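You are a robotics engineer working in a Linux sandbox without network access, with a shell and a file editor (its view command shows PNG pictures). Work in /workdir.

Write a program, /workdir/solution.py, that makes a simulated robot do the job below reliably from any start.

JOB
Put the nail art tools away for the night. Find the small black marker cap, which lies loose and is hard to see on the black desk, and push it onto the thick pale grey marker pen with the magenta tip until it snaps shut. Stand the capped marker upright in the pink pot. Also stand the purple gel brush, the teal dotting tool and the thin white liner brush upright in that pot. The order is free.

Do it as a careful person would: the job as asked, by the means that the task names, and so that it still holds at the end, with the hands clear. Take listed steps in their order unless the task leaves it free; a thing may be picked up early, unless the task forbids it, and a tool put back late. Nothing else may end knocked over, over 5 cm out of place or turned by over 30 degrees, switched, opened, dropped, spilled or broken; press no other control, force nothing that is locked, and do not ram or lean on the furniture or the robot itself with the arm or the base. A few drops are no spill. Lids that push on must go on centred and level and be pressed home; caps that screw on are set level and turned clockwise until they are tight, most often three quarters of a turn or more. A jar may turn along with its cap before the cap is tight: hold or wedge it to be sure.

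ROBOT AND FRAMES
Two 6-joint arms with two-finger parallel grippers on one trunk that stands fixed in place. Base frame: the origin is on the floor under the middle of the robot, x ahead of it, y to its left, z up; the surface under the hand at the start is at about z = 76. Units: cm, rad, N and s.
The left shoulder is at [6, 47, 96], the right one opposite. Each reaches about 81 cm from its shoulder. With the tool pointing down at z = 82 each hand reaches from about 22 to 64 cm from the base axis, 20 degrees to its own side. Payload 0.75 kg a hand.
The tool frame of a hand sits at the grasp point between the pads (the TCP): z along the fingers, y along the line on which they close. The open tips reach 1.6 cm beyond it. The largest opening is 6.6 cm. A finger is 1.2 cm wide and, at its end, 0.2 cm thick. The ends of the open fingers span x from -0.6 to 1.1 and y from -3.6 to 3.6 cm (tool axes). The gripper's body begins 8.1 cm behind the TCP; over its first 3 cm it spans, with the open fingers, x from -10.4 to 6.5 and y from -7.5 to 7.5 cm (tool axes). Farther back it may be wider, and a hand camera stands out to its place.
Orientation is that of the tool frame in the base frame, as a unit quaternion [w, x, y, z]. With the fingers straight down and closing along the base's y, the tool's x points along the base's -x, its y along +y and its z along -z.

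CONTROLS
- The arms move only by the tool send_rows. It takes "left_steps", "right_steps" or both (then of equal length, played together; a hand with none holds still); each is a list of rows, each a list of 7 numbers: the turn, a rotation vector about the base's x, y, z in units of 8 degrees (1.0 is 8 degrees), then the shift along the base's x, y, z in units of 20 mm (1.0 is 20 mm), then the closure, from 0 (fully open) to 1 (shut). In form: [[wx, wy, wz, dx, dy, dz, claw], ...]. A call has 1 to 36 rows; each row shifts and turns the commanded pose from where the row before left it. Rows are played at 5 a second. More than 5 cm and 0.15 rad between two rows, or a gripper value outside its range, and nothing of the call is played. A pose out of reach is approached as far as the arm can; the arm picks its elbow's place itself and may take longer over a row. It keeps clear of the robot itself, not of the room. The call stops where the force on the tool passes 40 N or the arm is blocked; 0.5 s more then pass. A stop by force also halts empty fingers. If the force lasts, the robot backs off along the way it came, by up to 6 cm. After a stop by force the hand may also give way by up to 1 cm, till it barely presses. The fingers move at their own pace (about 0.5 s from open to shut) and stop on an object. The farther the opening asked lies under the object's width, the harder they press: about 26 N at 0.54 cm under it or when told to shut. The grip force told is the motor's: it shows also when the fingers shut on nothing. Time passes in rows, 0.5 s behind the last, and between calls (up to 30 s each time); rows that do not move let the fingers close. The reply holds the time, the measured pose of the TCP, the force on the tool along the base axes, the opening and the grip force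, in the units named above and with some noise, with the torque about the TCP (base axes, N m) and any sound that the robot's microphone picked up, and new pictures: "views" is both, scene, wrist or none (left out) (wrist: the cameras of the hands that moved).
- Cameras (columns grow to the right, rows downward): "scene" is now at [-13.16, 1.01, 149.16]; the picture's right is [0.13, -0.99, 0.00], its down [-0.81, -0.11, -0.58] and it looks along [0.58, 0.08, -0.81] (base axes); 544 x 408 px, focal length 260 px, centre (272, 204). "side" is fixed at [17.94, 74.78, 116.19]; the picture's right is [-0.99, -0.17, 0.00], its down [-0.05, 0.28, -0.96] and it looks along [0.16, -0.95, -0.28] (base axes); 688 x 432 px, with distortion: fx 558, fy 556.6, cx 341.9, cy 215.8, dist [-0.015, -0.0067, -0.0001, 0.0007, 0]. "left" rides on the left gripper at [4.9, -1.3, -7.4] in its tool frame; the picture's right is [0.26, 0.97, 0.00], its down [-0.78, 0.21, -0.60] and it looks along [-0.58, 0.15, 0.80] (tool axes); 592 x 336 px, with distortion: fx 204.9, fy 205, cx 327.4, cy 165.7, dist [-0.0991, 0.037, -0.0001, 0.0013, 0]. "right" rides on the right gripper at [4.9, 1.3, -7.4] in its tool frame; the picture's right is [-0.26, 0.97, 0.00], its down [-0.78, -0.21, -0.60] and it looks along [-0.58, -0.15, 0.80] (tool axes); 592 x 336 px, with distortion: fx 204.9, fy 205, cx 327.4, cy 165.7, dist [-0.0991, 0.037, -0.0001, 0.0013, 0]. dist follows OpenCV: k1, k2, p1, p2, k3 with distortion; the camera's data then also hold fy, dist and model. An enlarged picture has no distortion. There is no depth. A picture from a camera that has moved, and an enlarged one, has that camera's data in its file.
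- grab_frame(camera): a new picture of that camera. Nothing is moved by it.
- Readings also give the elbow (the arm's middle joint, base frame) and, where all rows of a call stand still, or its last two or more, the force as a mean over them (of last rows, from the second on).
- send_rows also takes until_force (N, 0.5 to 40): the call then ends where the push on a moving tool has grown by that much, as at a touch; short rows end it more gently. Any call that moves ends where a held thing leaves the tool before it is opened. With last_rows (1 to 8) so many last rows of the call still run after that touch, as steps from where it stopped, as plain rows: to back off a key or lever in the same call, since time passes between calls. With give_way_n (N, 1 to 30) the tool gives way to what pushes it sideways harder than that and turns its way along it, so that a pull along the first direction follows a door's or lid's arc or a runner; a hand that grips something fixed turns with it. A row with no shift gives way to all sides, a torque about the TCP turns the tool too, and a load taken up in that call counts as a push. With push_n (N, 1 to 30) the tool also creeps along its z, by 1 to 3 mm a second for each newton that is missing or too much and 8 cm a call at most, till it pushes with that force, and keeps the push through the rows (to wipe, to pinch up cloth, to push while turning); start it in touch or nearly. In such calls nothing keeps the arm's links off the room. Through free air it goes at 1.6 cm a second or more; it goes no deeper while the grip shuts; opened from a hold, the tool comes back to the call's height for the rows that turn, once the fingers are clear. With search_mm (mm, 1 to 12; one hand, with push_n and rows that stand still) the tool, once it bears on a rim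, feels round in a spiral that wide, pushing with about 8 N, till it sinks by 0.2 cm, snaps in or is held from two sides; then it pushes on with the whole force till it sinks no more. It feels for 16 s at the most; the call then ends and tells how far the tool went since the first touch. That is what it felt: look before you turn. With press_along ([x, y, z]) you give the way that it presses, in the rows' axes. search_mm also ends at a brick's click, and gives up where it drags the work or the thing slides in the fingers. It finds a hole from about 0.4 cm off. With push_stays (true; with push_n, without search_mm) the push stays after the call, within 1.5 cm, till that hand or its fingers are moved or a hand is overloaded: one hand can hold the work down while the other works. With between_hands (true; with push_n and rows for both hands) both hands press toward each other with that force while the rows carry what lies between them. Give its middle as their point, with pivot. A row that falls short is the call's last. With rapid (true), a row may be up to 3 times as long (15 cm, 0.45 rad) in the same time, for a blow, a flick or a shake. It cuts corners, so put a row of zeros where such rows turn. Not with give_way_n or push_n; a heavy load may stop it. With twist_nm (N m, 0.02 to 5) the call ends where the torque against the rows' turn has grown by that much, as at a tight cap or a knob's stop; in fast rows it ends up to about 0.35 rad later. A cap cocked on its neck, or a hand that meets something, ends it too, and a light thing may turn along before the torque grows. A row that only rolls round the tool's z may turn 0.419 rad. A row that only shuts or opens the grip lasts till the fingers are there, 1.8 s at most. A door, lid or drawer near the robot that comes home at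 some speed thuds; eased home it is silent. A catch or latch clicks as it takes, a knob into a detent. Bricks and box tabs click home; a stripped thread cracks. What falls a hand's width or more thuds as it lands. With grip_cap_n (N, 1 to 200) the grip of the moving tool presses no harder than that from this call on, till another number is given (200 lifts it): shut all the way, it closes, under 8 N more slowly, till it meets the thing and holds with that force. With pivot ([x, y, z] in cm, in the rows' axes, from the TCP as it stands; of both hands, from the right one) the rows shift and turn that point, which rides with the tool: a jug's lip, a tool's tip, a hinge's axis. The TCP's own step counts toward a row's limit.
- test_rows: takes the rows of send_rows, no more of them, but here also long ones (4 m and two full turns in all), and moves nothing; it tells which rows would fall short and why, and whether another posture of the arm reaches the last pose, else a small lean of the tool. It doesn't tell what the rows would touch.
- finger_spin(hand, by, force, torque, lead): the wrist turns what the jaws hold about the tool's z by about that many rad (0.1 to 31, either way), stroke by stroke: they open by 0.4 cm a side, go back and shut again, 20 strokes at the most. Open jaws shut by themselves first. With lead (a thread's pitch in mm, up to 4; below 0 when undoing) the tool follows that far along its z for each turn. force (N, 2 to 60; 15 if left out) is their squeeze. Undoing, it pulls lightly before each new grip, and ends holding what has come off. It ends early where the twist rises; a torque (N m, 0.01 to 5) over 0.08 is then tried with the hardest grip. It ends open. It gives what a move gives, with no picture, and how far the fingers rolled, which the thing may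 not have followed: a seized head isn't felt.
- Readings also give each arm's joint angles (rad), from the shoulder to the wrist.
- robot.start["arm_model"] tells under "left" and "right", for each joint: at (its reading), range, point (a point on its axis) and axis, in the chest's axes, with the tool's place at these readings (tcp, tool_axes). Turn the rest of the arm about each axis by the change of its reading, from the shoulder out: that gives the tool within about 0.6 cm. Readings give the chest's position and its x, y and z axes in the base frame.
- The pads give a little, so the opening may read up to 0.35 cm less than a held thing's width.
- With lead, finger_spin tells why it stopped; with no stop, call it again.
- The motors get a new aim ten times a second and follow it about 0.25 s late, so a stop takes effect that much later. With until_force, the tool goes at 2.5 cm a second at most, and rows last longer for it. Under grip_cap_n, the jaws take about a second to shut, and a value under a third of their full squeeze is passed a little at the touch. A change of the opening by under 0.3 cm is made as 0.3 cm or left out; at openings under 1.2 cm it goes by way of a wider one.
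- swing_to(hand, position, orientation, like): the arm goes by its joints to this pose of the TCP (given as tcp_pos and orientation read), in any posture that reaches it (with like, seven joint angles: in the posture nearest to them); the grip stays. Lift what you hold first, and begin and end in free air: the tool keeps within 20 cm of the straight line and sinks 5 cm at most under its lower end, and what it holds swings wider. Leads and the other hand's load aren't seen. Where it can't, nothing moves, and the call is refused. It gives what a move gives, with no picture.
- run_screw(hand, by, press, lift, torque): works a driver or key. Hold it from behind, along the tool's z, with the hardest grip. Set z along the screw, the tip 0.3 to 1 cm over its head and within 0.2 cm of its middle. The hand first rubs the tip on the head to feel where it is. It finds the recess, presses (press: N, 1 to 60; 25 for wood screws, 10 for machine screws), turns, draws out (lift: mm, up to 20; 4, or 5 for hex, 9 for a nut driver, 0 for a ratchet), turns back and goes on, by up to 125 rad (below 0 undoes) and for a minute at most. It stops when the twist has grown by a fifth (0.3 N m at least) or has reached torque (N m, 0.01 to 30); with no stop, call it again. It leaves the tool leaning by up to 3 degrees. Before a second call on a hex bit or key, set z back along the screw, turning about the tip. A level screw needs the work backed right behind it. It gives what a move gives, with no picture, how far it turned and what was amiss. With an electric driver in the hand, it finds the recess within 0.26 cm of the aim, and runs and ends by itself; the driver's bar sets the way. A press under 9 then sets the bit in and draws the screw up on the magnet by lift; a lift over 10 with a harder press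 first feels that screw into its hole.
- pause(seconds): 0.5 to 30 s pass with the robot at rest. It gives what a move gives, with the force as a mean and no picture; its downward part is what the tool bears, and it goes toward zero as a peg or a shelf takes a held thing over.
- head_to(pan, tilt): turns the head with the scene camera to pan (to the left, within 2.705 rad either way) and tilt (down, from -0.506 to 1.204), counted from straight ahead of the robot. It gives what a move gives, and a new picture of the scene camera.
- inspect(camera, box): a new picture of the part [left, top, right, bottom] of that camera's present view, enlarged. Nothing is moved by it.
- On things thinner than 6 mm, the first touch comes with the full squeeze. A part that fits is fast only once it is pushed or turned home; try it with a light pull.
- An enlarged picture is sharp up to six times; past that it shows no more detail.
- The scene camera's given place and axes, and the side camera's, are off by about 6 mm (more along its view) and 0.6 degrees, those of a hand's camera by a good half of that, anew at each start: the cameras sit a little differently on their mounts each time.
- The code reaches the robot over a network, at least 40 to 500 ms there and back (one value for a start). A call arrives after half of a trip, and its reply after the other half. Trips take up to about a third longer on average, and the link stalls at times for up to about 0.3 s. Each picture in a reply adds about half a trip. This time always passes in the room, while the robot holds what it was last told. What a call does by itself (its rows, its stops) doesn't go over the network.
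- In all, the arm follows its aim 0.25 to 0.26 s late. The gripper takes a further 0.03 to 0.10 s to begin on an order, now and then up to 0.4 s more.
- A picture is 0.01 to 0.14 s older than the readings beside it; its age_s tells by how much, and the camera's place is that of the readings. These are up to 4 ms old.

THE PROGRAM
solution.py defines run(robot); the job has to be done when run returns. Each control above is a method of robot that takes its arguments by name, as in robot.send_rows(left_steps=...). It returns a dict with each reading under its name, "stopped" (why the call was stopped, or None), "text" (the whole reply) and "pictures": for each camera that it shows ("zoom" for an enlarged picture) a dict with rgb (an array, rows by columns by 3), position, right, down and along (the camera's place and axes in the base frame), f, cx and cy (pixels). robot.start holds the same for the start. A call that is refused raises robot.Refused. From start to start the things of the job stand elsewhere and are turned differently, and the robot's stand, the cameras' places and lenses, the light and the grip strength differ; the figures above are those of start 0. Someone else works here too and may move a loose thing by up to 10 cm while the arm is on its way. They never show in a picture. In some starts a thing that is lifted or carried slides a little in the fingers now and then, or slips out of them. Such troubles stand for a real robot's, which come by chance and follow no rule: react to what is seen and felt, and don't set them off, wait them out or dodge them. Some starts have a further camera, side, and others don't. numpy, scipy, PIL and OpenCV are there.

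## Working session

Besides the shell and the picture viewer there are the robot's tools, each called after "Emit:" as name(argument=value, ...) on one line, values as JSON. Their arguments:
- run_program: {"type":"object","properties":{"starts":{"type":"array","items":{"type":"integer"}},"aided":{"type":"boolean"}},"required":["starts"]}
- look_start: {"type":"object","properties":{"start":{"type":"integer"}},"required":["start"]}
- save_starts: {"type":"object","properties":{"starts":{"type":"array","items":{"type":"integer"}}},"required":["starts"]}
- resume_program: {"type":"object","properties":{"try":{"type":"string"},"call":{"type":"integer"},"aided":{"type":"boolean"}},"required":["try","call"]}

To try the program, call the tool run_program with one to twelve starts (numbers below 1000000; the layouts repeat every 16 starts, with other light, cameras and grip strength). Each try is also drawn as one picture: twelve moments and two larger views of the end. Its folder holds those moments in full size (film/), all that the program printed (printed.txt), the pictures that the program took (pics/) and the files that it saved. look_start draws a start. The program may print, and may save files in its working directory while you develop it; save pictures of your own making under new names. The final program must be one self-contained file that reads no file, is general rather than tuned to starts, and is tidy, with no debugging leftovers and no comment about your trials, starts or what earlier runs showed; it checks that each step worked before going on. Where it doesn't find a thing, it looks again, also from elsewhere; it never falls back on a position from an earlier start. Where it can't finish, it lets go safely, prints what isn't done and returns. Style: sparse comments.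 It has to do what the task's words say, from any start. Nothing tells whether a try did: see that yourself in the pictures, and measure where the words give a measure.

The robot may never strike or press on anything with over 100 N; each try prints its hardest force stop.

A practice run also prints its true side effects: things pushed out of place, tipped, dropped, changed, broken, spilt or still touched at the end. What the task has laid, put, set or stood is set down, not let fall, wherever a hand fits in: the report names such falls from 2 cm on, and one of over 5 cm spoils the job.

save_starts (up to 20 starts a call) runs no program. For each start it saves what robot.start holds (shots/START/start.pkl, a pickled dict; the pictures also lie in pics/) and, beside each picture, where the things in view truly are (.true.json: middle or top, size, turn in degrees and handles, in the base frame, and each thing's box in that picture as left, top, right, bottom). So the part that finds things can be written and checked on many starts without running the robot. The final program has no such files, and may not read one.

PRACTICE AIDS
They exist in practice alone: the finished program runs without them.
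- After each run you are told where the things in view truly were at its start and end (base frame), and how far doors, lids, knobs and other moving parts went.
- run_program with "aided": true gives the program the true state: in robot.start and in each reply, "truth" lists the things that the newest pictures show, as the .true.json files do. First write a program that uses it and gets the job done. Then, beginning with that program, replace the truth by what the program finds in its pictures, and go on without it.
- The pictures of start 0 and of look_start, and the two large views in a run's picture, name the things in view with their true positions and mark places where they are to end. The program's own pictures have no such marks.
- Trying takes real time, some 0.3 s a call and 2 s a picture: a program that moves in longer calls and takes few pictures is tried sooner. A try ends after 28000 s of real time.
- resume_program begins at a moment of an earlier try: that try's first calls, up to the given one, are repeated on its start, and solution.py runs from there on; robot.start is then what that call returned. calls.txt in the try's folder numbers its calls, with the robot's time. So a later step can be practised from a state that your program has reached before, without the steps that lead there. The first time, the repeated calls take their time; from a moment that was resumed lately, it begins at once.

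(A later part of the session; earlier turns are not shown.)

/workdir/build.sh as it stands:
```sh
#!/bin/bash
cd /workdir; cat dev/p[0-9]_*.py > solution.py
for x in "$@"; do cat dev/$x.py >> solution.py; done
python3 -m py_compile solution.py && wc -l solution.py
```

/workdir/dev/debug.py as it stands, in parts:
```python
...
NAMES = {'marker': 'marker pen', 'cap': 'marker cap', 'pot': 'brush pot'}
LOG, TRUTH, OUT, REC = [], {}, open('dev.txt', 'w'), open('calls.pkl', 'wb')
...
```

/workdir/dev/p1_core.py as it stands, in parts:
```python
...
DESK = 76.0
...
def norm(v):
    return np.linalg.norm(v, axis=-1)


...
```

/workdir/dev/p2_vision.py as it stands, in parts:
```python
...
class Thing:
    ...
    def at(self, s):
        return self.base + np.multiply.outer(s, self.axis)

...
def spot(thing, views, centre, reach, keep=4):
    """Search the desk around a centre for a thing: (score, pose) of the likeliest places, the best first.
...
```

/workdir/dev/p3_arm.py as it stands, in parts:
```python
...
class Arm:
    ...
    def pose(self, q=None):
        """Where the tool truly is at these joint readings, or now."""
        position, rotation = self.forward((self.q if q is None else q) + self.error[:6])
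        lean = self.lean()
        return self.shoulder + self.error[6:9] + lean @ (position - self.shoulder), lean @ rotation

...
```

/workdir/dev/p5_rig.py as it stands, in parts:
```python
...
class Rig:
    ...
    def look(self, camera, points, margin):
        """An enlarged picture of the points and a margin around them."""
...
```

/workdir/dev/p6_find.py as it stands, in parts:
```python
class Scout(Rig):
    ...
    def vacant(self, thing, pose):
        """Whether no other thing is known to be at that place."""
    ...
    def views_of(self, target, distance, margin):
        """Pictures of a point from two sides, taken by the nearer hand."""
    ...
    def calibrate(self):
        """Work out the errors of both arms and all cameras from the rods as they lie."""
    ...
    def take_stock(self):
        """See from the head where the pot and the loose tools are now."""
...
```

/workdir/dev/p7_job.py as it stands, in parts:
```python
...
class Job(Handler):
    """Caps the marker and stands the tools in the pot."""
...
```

```bash
cd /workdir && cat > dev/capdata.py <<'E'


def light(v):
    return dict(rgb=cv2.imencode('.png', np.clip(v.rgb / v.camera.balance, 0, 255).round().astype(np.uint8))[1], balance=v.camera.balance, f=v.f, centre=v.centre, eye=v.eye, axes=v.axes,
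                depth=cv2.imencode('.png', np.minimum(v.depth * 50, 50000).astype(np.uint16))[1], name=v.camera.name)
def work(self):
    self.calibrate(); self.take_stock()
    cap = self.cap
    tiles = [self.look(self.head, (x, y, DESK), 0) for x in (33, 50) for y in (-14, 14)]
    views = self.overviews + tiles
    true = np.array(TRUTH['marker cap']['centre']) + np.mean([r.at(r.length / 2) - TRUTH[NAMES.get(r.name, r.name)]['centre'] for r in self.rods if r.state == 'loose'], 0)
    found = [(score, pose[0] + pose[1]) for score, pose in spot(cap, views, self.MIDDLE[:2], 50, 8) if self.vacant(cap, pose)]
    places = []
    for score, place in found:
        if all(norm(place - o) > 1.5 for _, o in places) and len(places) < 5: places.append((score, place))
    if all(norm(true - o) > 1.5 for _, o in places): places.append((-1, true))
    print([(round(float(s), 2), bool(norm(p - true) < 1.5)) for s, p in places])
    data = dict(true=true, things={k: vars(t) for k, t in self.things.items()}, overviews=[light(v) for v in views], close=[])
    for score, place in places:
        data['close'].append((score, place, [light(v) for v in self.views_of(place, 16, 3)]))
        pickle.dump(data, open('capdata.pkl', 'wb'))
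Job.work = work
E
./build.sh state debug capdata
```

```text
1823 solution.py
```

Emit:
run_program(starts=[17,0,23,25,26,28,29,30,31,7,9,13], aided=true)

```text
start 17: the program ran to its end; ended at 174 s after 60 calls; force stops 0; side effects: none; picture: runs/020_start17/film.png
truly, at the start (base frame, cm): marker pen middle [39.1, 0.0, 76.6], turned -90.0 degrees; brush pot middle [51.9, 0.6, 79.8], turned -139.0 degrees; gel brush middle [30.9, 8.0, 76.4], turned -90.0 degrees; dotting tool middle [30.7, -14.0, 76.4], turned -90.0 degrees; liner brush middle [45.7, 12.0, 76.4], turned -90.0 degrees; marker cap middle [45.0, -13.0, 77.1], turned -90.0 degrees; gel polish box lid middle [61.4, -30.8, 77.9], turned to -0.0 degrees (shut 0.0, open 150.0); gel polish box middle [61.6, -30.7, 76.9], turned -72.0 degrees
truly, at the end (base frame, cm): marker pen middle [39.1, 0.0, 76.6], turned -90.0 degrees; brush pot middle [51.9, 0.6, 79.8], turned -139.0 degrees; gel brush middle [30.9, 8.0, 76.4], turned -90.0 degrees; dotting tool middle [30.7, -14.0, 76.4], turned -90.0 degrees; liner brush middle [45.7, 12.0, 76.4], turned -90.0 degrees; marker cap middle [45.0, -13.0, 77.1], turned -90.0 degrees; gel polish box lid middle [61.4, -30.8, 77.9], turned to -0.0 degrees (shut 0.0, open 150.0); gel polish bottle middle [54.5, -52.7, 78.0], turned -46.0 degrees; gel polish box middle [61.6, -30.7, 76.9], turned -72.0 degrees; swatch stick middle [57.0, -52.9, 76.2], turned -64.0 degrees; mixing cup middle [67.9, -28.8, 76.8], turned -90.0 degrees; brush cap middle [56.6, -58.6, 76.8], turned 16.0 degrees
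truly, parts that move: gel polish box lid turns from 0 (shut) to 150 (open) degrees: -0 at the start, -0 to -0 on the way, -0 at the end; nail tip case lid turns from 0 (shut) to 115 (open) degrees: -0 at the start, -0 to -0 on the way, -0 at the end
[(0.74, True), (0.52, False), (0.45, False), (0.43, False), (0.42, False)]
Not done: cap the marker, stand the marker in the pot, stand the gel brush in the pot, stand the dotting tool in the pot, stand the liner brush in the pot.

start 0: the program ran to its end; ended at 176 s after 65 calls; force stops 0; side effects: none; picture: runs/020_start0/film.png
truly, at the start (base frame, cm): marker pen middle [39.1, 5.0, 76.6], turned -90.0 degrees; brush pot middle [52.6, 2.2, 79.8], turned -162.0 degrees; gel brush middle [30.9, 13.0, 76.4], turned -90.0 degrees; dotting tool middle [30.7, -9.0, 76.4], turned -90.0 degrees; liner brush middle [45.7, 17.0, 76.4], turned -90.0 degrees; marker cap middle [45.0, -8.0, 77.1], turned -90.0 degrees; gel polish box lid middle [61.4, -25.8, 77.9], turned to -0.0 degrees (shut 0.0, open 150.0); gel polish box middle [61.6, -25.7, 76.9], turned -72.0 degrees; mixing cup middle [67.9, -23.8, 76.8], turned -90.0 degrees
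truly, at the end (base frame, cm): marker pen middle [39.1, 5.0, 76.6], turned -90.0 degrees; brush pot middle [52.6, 2.2, 79.8], turned -162.0 degrees; gel brush middle [30.9, 13.0, 76.4], turned -90.0 degrees; dotting tool middle [30.7, -9.0, 76.4], turned -90.0 degrees; liner brush middle [45.7, 17.0, 76.4], turned -90.0 degrees; gel polish bottle middle [54.5, -47.7, 78.0], turned -46.0 degrees; marker cap middle [45.0, -8.0, 77.1], turned -90.0 degrees; gel polish box lid middle [61.4, -25.8, 77.9], turned to -0.0 degrees (shut 0.0, open 150.0); swatch stick middle [57.0, -47.9, 76.2], turned -64.0 degrees; gel polish box middle [61.6, -25.7, 76.9], turned -72.0 degrees; brush cap middle [56.6, -53.6, 76.8], turned 16.0 degrees
truly, parts that move: gel polish box lid turns from 0 (shut) to 150 (open) degrees: -0 at the start, -0 to -0 on the way, -0 at the end; nail tip case lid turns from 0 (shut) to 115 (open) degrees: -0 at the start, -0 to -0 on the way, -0 at the end; ten second key slides from 0 (shut) to 2 (open) mm: -0 at the start, -0 to -0 on the way, -0 at the end
[(0.8, True), (0.53, False), (0.52, False), (0.42, False), (0.39, False)]
Not done: cap the marker, stand the marker in the pot, stand the gel brush in the pot, stand the dotting tool in the pot, stand the liner brush in the pot.

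start 23: the program ran to its end; ended at 224 s after 68 calls; force stops 0; side effects: none; picture: runs/020_start23/film.png
truly, at the start (base frame, cm): marker pen middle [39.1, 5.0, 76.6], turned -90.0 degrees; brush pot middle [47.6, -1.1, 79.8], turned 18.0 degrees; gel brush middle [30.9, 13.0, 76.4], turned -90.0 degrees; dotting tool middle [30.7, -9.0, 76.4], turned -90.0 degrees; liner brush middle [45.7, 17.0, 76.4], turned -90.0 degrees; marker cap middle [45.0, -8.0, 77.1], turned -90.0 degrees; gel polish box lid middle [61.4, -25.8, 77.9], turned to -0.0 degrees (shut 0.0, open 150.0); gel polish box middle [61.6, -25.7, 76.9], turned -72.0 degrees; mixing cup middle [67.9, -23.8, 76.8], turned -90.0 degrees
truly, at the end (base frame, cm): marker pen middle [39.1, 5.0, 76.6], turned -90.0 degrees; brush pot middle [47.6, -1.1, 79.8], turned 18.0 degrees; gel brush middle [30.9, 13.0, 76.4], turned -90.0 degrees; dotting tool middle [35.7, -10.6, 76.4], turned -90.0 degrees; liner brush middle [45.7, 17.0, 76.4], turned -90.0 degrees; gel polish bottle middle [54.5, -47.7, 78.0], turned -46.0 degrees; marker cap middle [45.0, -8.0, 77.1], turned -90.0 degrees; gel polish box lid middle [61.4, -25.8, 77.9], turned to -0.0 degrees (shut 0.0, open 150.0); swatch stick middle [57.0, -47.9, 76.2], turned -64.0 degrees; gel polish box middle [61.6, -25.7, 76.9], turned -72.0 degrees; brush cap middle [56.6, -53.6, 76.8], turned 16.0 degrees
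truly, parts that move: gel polish box lid turns from 0 (shut) to 150 (open) degrees: -0 at the start, -0 to -0 on the way, -0 at the end; nail tip case lid turns from 0 (shut) to 115 (open) degrees: -0 at the start, -0 to -0 on the way, -0 at the end
[(0.8, True), (0.55, False), (0.44, False), (0.44, False), (0.42, False)]
Not done: cap the marker, stand the marker in the pot, stand the gel brush in the pot, stand the dotting tool in the pot, stand the liner brush in the pot.

start 25: the program ran to its end; ended at 177 s after 61 calls; force stops 0; side effects: none; picture: runs/020_start25/film.png
truly, at the start (base frame, cm): marker pen middle [39.1, 5.0, 76.6], turned -90.0 degrees; brush pot middle [54.2, -5.2, 79.8], turned 176.0 degrees; gel brush middle [30.9, 13.0, 76.4], turned -90.0 degrees; dotting tool middle [30.7, -9.0, 76.4], turned -90.0 degrees; liner brush middle [45.7, 17.0, 76.4], turned -90.0 degrees; marker cap middle [45.0, -8.0, 77.1], turned -90.0 degrees; gel polish box lid middle [61.4, -25.8, 77.9], turned to -0.0 degrees (shut 0.0, open 150.0); gel polish box middle [61.6, -25.7, 76.9], turned -72.0 degrees; mixing cup middle [67.9, -23.8, 76.8], turned -90.0 degrees
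truly, at the end (base frame, cm): marker pen middle [39.1, 5.0, 76.6], turned -90.0 degrees; brush pot middle [54.2, -5.2, 79.8], turned 176.0 degrees; gel brush middle [30.9, 13.0, 76.4], turned -90.0 degrees; dotting tool middle [30.7, -9.0, 76.4], turned -90.0 degrees; liner brush middle [45.7, 17.0, 76.4], turned -90.0 degrees; gel polish bottle middle [54.5, -47.7, 78.0], turned -46.0 degrees; marker cap middle [45.0, -8.0, 77.1], turned -90.0 degrees; gel polish box lid middle [61.4, -25.8, 77.9], turned to -0.0 degrees (shut 0.0, open 150.0); swatch stick middle [57.0, -47.9, 76.2], turned -64.0 degrees; gel polish box middle [61.6, -25.7, 76.9], turned -72.0 degrees; brush cap middle [56.6, -53.6, 76.8], turned 16.0 degrees
truly, parts that move: gel polish box lid turns from 0 (shut) to 150 (open) degrees: -0 at the start, -0 to -0 on the way, -0 at the end; nail tip case lid turns from 0 (shut) to 115 (open) degrees: -0 at the start, -0 to -0 on the way, -0 at the end; ten second key slides from 0 (shut) to 2 (open) mm: -0 at the start, -0 to -0 on the way, -0 at the end; thirty second key slides from 0 (shut) to 2 (open) mm: -0 at the start, -0 to -0 on the way, -0 at the end
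[(0.82, True), (0.58, False), (0.48, False), (0.39, False), (0.37, False)]
Not done: cap the marker, stand the marker in the pot, stand the gel brush in the pot, stand the dotting tool in the pot, stand the liner brush in the pot.

start 26: the program ran to its end; ended at 163 s after 58 calls; force stops 0; side effects: none; picture: runs/020_start26/film.png
truly, at the start (base frame, cm): marker pen middle [39.1, -5.0, 76.6], turned -90.0 degrees; brush pot middle [53.8, -3.5, 79.8], turned 52.0 degrees; gel brush middle [30.9, 3.0, 76.4], turned -90.0 degrees; dotting tool middle [30.7, -19.0, 76.4], turned -90.0 degrees; liner brush middle [45.7, 7.0, 76.4], turned -90.0 degrees; marker cap middle [45.0, -18.0, 77.1], turned -90.0 degrees
truly, at the end (base frame, cm): marker pen middle [39.1, -5.0, 76.6], turned -90.0 degrees; brush pot middle [53.8, -3.5, 79.8], turned 52.0 degrees; gel brush middle [30.9, 3.0, 76.4], turned -90.0 degrees; dotting tool middle [30.7, -19.0, 76.4], turned -90.0 degrees; liner brush middle [45.7, 7.0, 76.4], turned -90.0 degrees; marker cap middle [45.0, -18.0, 77.1], turned -90.0 degrees; gel polish box lid middle [61.4, -35.8, 77.9], turned to -0.0 degrees (shut 0.0, open 150.0); gel polish box middle [61.6, -35.7, 76.9], turned -72.0 degrees; gel polish bottle middle [54.5, -57.7, 78.0], turned -46.0 degrees; mixing cup middle [67.9, -33.8, 76.8], turned -90.0 degrees; swatch stick middle [57.0, -57.9, 76.2], turned -64.0 degrees
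truly, parts that move: gel polish box lid turns from 0 (shut) to 150 (open) degrees: -0 at the start, -0 to -0 on the way, -0 at the end; nail tip case lid turns from 0 (shut) to 115 (open) degrees: -0 at the start, -0 to -0 on the way, -0 at the end
[(0.79, True), (0.44, False), (0.43, False), (0.41, False), (0.41, False)]
Not done: cap the marker, stand the marker in the pot, stand the gel brush in the pot, stand the dotting tool in the pot, stand the liner brush in the pot.

start 28: the program ran to its end; ended at 184 s after 62 calls; force stops 0; side effects: none; picture: runs/020_start28/film.png
truly, at the start (base frame, cm): marker pen middle [39.1, -5.0, 76.6], turned -90.0 degrees; brush pot middle [53.3, -2.7, 79.8], turned -164.0 degrees; gel brush middle [30.9, 3.0, 76.4], turned -90.0 degrees; dotting tool middle [30.7, -19.0, 76.4], turned -90.0 degrees; liner brush middle [45.7, 7.0, 76.4], turned -90.0 degrees; marker cap middle [45.0, -18.0, 77.1], turned -90.0 degrees
truly, at the end (base frame, cm): marker pen middle [39.1, -5.0, 76.6], turned -90.0 degrees; brush pot middle [53.3, -2.7, 79.8], turned -164.0 degrees; gel brush middle [30.9, 3.0, 76.4], turned -90.0 degrees; dotting tool middle [30.7, -19.0, 76.4], turned -90.0 degrees; liner brush middle [45.7, 7.0, 76.4], turned -90.0 degrees; marker cap middle [45.0, -18.0, 77.1], turned -90.0 degrees; gel polish box lid middle [61.4, -35.8, 77.9], turned to -0.0 degrees (shut 0.0, open 150.0); gel polish box middle [61.6, -35.7, 76.9], turned -72.0 degrees; gel polish bottle middle [54.5, -57.7, 78.0], turned -46.0 degrees; swatch stick middle [57.0, -57.9, 76.2], turned -64.0 degrees; mixing cup middle [67.9, -33.8, 76.8], turned -90.0 degrees
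truly, parts that move: gel polish box lid turns from 0 (shut) to 150 (open) degrees: -0 at the start, -0 to -0 on the way, -0 at the end; nail tip case lid turns from 0 (shut) to 115 (open) degrees: -0 at the start, -0 to -0 on the way, -0 at the end
[(0.78, True), (0.54, False), (0.42, False), (0.41, False), (0.41, False)]
Not done: cap the marker, stand the marker in the pot, stand the gel brush in the pot, stand the dotting tool in the pot, stand the liner brush in the pot.

start 29: the program ran to its end; ended at 181 s after 66 calls; force stops 0; side effects: none; picture: runs/020_start29/film.png
truly, at the start (base frame, cm): marker pen middle [39.1, 10.0, 76.6], turned -90.0 degrees; brush pot middle [51.5, 1.5, 79.8], turned -115.0 degrees; gel brush middle [30.9, 18.0, 76.4], turned -90.0 degrees; dotting tool middle [30.7, -4.0, 76.4], turned -90.0 degrees; liner brush middle [45.7, 22.0, 76.4], turned -90.0 degrees; marker cap middle [45.0, -3.0, 77.1], turned -90.0 degrees; gel polish box lid middle [61.4, -20.8, 77.9], turned to -0.0 degrees (shut 0.0, open 150.0); gel polish box middle [61.6, -20.7, 76.9], turned -72.0 degrees; mixing cup middle [67.9, -18.8, 76.8], turned -90.0 degrees
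truly, at the end (base frame, cm): marker pen middle [39.1, 10.0, 76.6], turned -90.0 degrees; brush pot middle [51.5, 1.5, 79.8], turned -115.0 degrees; gel brush middle [30.9, 18.0, 76.4], turned -90.0 degrees; dotting tool middle [30.8, -12.7, 76.4], turned 92.0 degrees; liner brush middle [45.7, 22.0, 76.4], turned -90.0 degrees; gel polish bottle middle [54.5, -42.7, 78.0], turned -46.0 degrees; swatch stick middle [57.0, -42.9, 76.2], turned -64.0 degrees; brush cap middle [56.6, -48.6, 76.8], turned 16.0 degrees; gel polish box lid middle [61.4, -20.8, 77.9], turned to -0.0 degrees (shut 0.0, open 150.0); marker cap middle [45.0, -3.0, 77.1], turned -90.0 degrees; gel polish box middle [61.6, -20.7, 76.9], turned -72.0 degrees
truly, parts that move: gel polish box lid turns from 0 (shut) to 150 (open) degrees: -0 at the start, -0 to -0 on the way, -0 at the end; nail tip case lid turns from 0 (shut) to 115 (open) degrees: -0 at the start, -0 to -0 on the way, -0 at the end; ten second key slides from 0 (shut) to 2 (open) mm: -0 at the start, -0 to -0 on the way, -0 at the end; thirty second key slides from 0 (shut) to 2 (open) mm: -0 at the start, -0 to -0 on the way, -0 at the end; sixty second key slides from 0 (shut) to 2 (open) mm: -0 at the start, -0 to -0 on the way, -0 at the end
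[(0.84, True), (0.59, False), (0.51, False), (0.51, False), (0.27, False)]
Not done: cap the marker, stand the marker in the pot, stand the gel brush in the pot, stand the dotting tool in the pot, stand the liner brush in the pot.

start 30: the program ran to its end; ended at 182 s after 61 calls; force stops 0; side effects: none; picture: runs/020_start30/film.png
truly, at the start (base frame, cm): marker pen middle [39.1, -5.0, 76.6], turned -90.0 degrees; brush pot middle [50.6, -7.6, 79.8], turned 98.0 degrees; gel brush middle [30.9, 3.0, 76.4], turned -90.0 degrees; dotting tool middle [30.7, -19.0, 76.4], turned -90.0 degrees; liner brush middle [45.7, 7.0, 76.4], turned -90.0 degrees; marker cap middle [45.0, -18.0, 77.1], turned -90.0 degrees; gel polish box lid middle [61.4, -35.8, 77.9], turned to -0.0 degrees (shut 0.0, open 150.0); gel polish box middle [61.6, -35.7, 76.9], turned -72.0 degrees
truly, at the end (base frame, cm): marker pen middle [40.6, -13.3, 76.6], turned 92.0 degrees; brush pot middle [50.6, -7.6, 79.8], turned 98.0 degrees; gel brush middle [30.9, 3.0, 76.4], turned -90.0 degrees; dotting tool middle [30.7, -19.0, 76.4], turned -90.0 degrees; liner brush middle [45.7, 7.0, 76.4], turned -90.0 degrees; marker cap middle [45.0, -18.0, 77.1], turned -90.0 degrees; gel polish box lid middle [61.4, -35.8, 77.9], turned to -0.0 degrees (shut 0.0, open 150.0); gel polish box middle [61.6, -35.7, 76.9], turned -72.0 degrees; gel polish bottle middle [54.5, -57.7, 78.0], turned -46.0 degrees; mixing cup middle [67.9, -33.9, 76.8], turned -90.0 degrees; swatch stick middle [57.0, -57.9, 76.2], turned -64.0 degrees
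truly, parts that move: gel polish box lid turns from 0 (shut) to 150 (open) degrees: -0 at the start, -0 to -0 on the way, -0 at the end; nail tip case lid turns from 0 (shut) to 115 (open) degrees: -0 at the start, -0 to -0 on the way, -0 at the end
[(0.64, True), (0.5, False), (0.45, False), (0.43, False), (0.42, False)]
Not done: cap the marker, stand the marker in the pot, stand the gel brush in the pot, stand the dotting tool in the pot, stand the liner brush in the pot.

start 31: the program ran to its end; ended at 171 s after 64 calls; force stops 0; side effects: none; picture: runs/020_start31/film.png
truly, at the start (base frame, cm): marker pen middle [39.1, 5.0, 76.6], turned -90.0 degrees; brush pot middle [50.8, 1.5, 79.8], turned 176.0 degrees; gel brush middle [30.9, 13.0, 76.4], turned -90.0 degrees; dotting tool middle [30.7, -9.0, 76.4], turned -90.0 degrees; liner brush middle [45.7, 17.0, 76.4], turned -90.0 degrees; marker cap middle [45.0, -8.0, 77.1], turned -90.0 degrees; gel polish box lid middle [61.4, -25.8, 77.9], turned to -0.0 degrees (shut 0.0, open 150.0); gel polish box middle [61.6, -25.7, 76.9], turned -72.0 degrees; mixing cup middle [67.9, -23.8, 76.8], turned -90.0 degrees
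truly, at the end (base frame, cm): marker pen middle [39.1, 5.0, 76.6], turned -90.0 degrees; brush pot middle [50.8, 1.5, 79.8], turned 176.0 degrees; gel brush middle [30.9, 13.0, 76.4], turned -90.0 degrees; dotting tool middle [30.7, -9.0, 76.4], turned -90.0 degrees; liner brush middle [45.7, 17.0, 76.4], turned -90.0 degrees; gel polish bottle middle [54.5, -47.7, 78.0], turned -46.0 degrees; marker cap middle [45.0, -8.0, 77.1], turned -90.0 degrees; gel polish box lid middle [61.4, -25.8, 77.9], turned to -0.0 degrees (shut 0.0, open 150.0); swatch stick middle [57.0, -47.9, 76.2], turned -64.0 degrees; gel polish box middle [61.6, -25.7, 76.9], turned -72.0 degrees; brush cap middle [56.6, -53.6, 76.8], turned 16.0 degrees
truly, parts that move: gel polish box lid turns from 0 (shut) to 150 (open) degrees: -0 at the start, -0 to -0 on the way, -0 at the end; nail tip case lid turns from 0 (shut) to 115 (open) degrees: -0 at the start, -0 to -0 on the way, -0 at the end; ten second key slides from 0 (shut) to 2 (open) mm: -0 at the start, -0 to -0 on the way, -0 at the end
[(0.79, True), (0.59, False), (0.53, False), (0.45, False), (0.44, False)]
Not done: cap the marker, stand the marker in the pot, stand the gel brush in the pot, stand the dotting tool in the pot, stand the liner brush in the pot.

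start 7: the program ran to its end; ended at 197 s after 62 calls; force stops 0; side effects: none; picture: runs/020_start7/film.png
truly, at the start (base frame, cm): marker pen middle [39.1, 5.0, 76.6], turned -90.0 degrees; brush pot middle [47.6, -1.1, 79.8], turned 18.0 degrees; gel brush middle [30.9, 13.0, 76.4], turned -90.0 degrees; dotting tool middle [30.7, -9.0, 76.4], turned -90.0 degrees; liner brush middle [45.7, 17.0, 76.4], turned -90.0 degrees; marker cap middle [45.0, -8.0, 77.1], turned -90.0 degrees
truly, at the end (base frame, cm): marker pen middle [39.1, 5.0, 76.6], turned -90.0 degrees; brush pot middle [47.6, -1.1, 79.8], turned 18.0 degrees; gel brush middle [30.9, 13.0, 76.4], turned -90.0 degrees; dotting tool middle [30.7, -9.0, 76.4], turned -90.0 degrees; liner brush middle [45.7, 17.0, 76.4], turned -90.0 degrees; gel polish bottle middle [54.5, -47.7, 78.0], turned -46.0 degrees; marker cap middle [45.0, -8.0, 77.1], turned -90.0 degrees; gel polish box lid middle [61.4, -25.8, 77.9], turned to -0.0 degrees (shut 0.0, open 150.0); swatch stick middle [57.0, -47.9, 76.2], turned -64.0 degrees; gel polish box middle [61.6, -25.7, 76.9], turned -72.0 degrees; brush cap middle [56.6, -53.6, 76.8], turned 16.0 degrees
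truly, parts that move: gel polish box lid turns from 0 (shut) to 150 (open) degrees: -0 at the start, -0 to -0 on the way, -0 at the end; nail tip case lid turns from 0 (shut) to 115 (open) degrees: -0 at the start, -0 to -0 on the way, -0 at the end
[(0.84, True), (0.47, False), (0.45, False), (0.45, False), (0.44, False)]
Not done: cap the marker, stand the marker in the pot, stand the gel brush in the pot, stand the dotting tool in the pot, stand the liner brush in the pot.

start 9: the program ran to its end; ended at 184 s after 64 calls; force stops 0; side effects: none; picture: runs/020_start9/film.png
truly, at the start (base frame, cm): marker pen middle [39.1, 5.0, 76.6], turned -90.0 degrees; brush pot middle [54.2, -5.2, 79.8], turned 176.0 degrees; gel brush middle [30.9, 13.0, 76.4], turned -90.0 degrees; dotting tool middle [30.7, -9.0, 76.4], turned -90.0 degrees; liner brush middle [45.7, 17.0, 76.4], turned -90.0 degrees; marker cap middle [45.0, -8.0, 77.1], turned -90.0 degrees
truly, at the end (base frame, cm): marker pen middle [39.1, 5.0, 76.6], turned -90.0 degrees; brush pot middle [54.2, -5.2, 79.8], turned 176.0 degrees; gel brush middle [30.9, 13.0, 76.4], turned -90.0 degrees; dotting tool middle [30.7, -9.0, 76.4], turned -90.0 degrees; liner brush middle [45.7, 17.0, 76.4], turned -90.0 degrees; gel polish bottle middle [54.5, -47.7, 78.0], turned -46.0 degrees; marker cap middle [45.0, -8.0, 77.1], turned -90.0 degrees; gel polish box lid middle [61.4, -25.8, 77.9], turned to -0.0 degrees (shut 0.0, open 150.0); swatch stick middle [57.0, -47.9, 76.2], turned -64.0 degrees; gel polish box middle [61.6, -25.7, 76.9], turned -72.0 degrees; brush cap middle [56.6, -53.6, 76.8], turned 16.0 degrees
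truly, parts that move: gel polish box lid turns from 0 (shut) to 150 (open) degrees: -0 at the start, -0 to -0 on the way, -0 at the end; nail tip case lid turns from 0 (shut) to 115 (open) degrees: -0 at the start, -0 to -0 on the way, -0 at the end; ten second key slides from 0 (shut) to 2 (open) mm: -0 at the start, -0 to -0 on the way, -0 at the end; thirty second key slides from 0 (shut) to 2 (open) mm: -0 at the start, -0 to -0 on the way, -0 at the end
[(0.83, True), (0.58, False), (0.42, False), (0.42, False), (0.4, False)]
Not done: cap the marker, stand the marker in the pot, stand the gel brush in the pot, stand the dotting tool in the pot, stand the liner brush in the pot.

start 13: the program ran to its end; ended at 160 s after 60 calls; force stops 0; side effects: none; picture: runs/020_start13/film.png
truly, at the start (base frame, cm): marker pen middle [39.1, 10.0, 76.6], turned -90.0 degrees; brush pot middle [51.5, 1.5, 79.8], turned -116.0 degrees; gel brush middle [30.9, 18.0, 76.4], turned -90.0 degrees; dotting tool middle [30.7, -4.0, 76.4], turned -90.0 degrees; liner brush middle [45.7, 22.0, 76.4], turned -90.0 degrees; marker cap middle [45.0, -3.0, 77.1], turned -90.0 degrees; gel polish box lid middle [61.4, -20.8, 77.9], turned to -0.0 degrees (shut 0.0, open 150.0); gel polish box middle [61.6, -20.7, 76.9], turned -72.0 degrees; mixing cup middle [67.9, -18.9, 76.8], turned -90.0 degrees; jar lid middle [72.0, 0.0, 78.1], turned -90.0 degrees
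truly, at the end (base frame, cm): marker pen middle [39.1, 10.0, 76.6], turned -90.0 degrees; brush pot middle [51.5, 1.5, 79.8], turned -116.0 degrees; gel brush middle [30.9, 18.0, 76.4], turned -90.0 degrees; dotting tool middle [30.7, -4.0, 76.4], turned -90.0 degrees; liner brush middle [45.7, 22.0, 76.4], turned -90.0 degrees; gel polish bottle middle [54.5, -42.7, 78.0], turned -46.0 degrees; swatch stick middle [57.0, -42.9, 76.2], turned -64.0 degrees; brush cap middle [56.6, -48.6, 76.8], turned 16.0 degrees; gel polish box lid middle [61.4, -20.8, 77.9], turned to -0.0 degrees (shut 0.0, open 150.0); marker cap middle [45.0, -3.0, 77.1], turned -90.0 degrees; gel polish box middle [61.6, -20.7, 76.9], turned -72.0 degrees
truly, parts that move: gel polish box lid turns from 0 (shut) to 150 (open) degrees: -0 at the start, -0 to -0 on the way, -0 at the end; nail tip case lid turns from 0 (shut) to 115 (open) degrees: -0 at the start, -0 to -0 on the way, -0 at the end; ten second key slides from 0 (shut) to 2 (open) mm: -0 at the start, -0 to -0 on the way, -0 at the end
[(0.81, True), (0.57, False), (0.55, False), (0.53, False), (0.29, False)]
Not done: cap the marker, stand the marker in the pot, stand the gel brush in the pot, stand the dotting tool in the pot, stand the liner brush in the pot.
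```

```bash
cd /workdir; ls runs/020_start30 runs/020_start30/film | tr '\n' ' '; ls runs/020_*/capdata.pkl | wc -l
```

```text
runs/020_start30: calls.pkl calls.txt capdata.pkl dev.txt film film.png fit_004_001_pot_scene.jpg fit_004_002_mar_scene.jpg fit_004_003_gel_scene.jpg fit_004_004_dot_scene.jpg fit_004_005_lin_scene.jpg fit_036_006_pot_scene.jpg pics printed.txt solution.py states.pkl  runs/020_start30/film: 00_0s.png 01_8s.png 02_24s.png 03_39s.png 04_56s.png 05_70s.png 06_95s.png 07_108s.png 08_128s.png 09_151s.png 10_170s.png 11_182s.png 12
```

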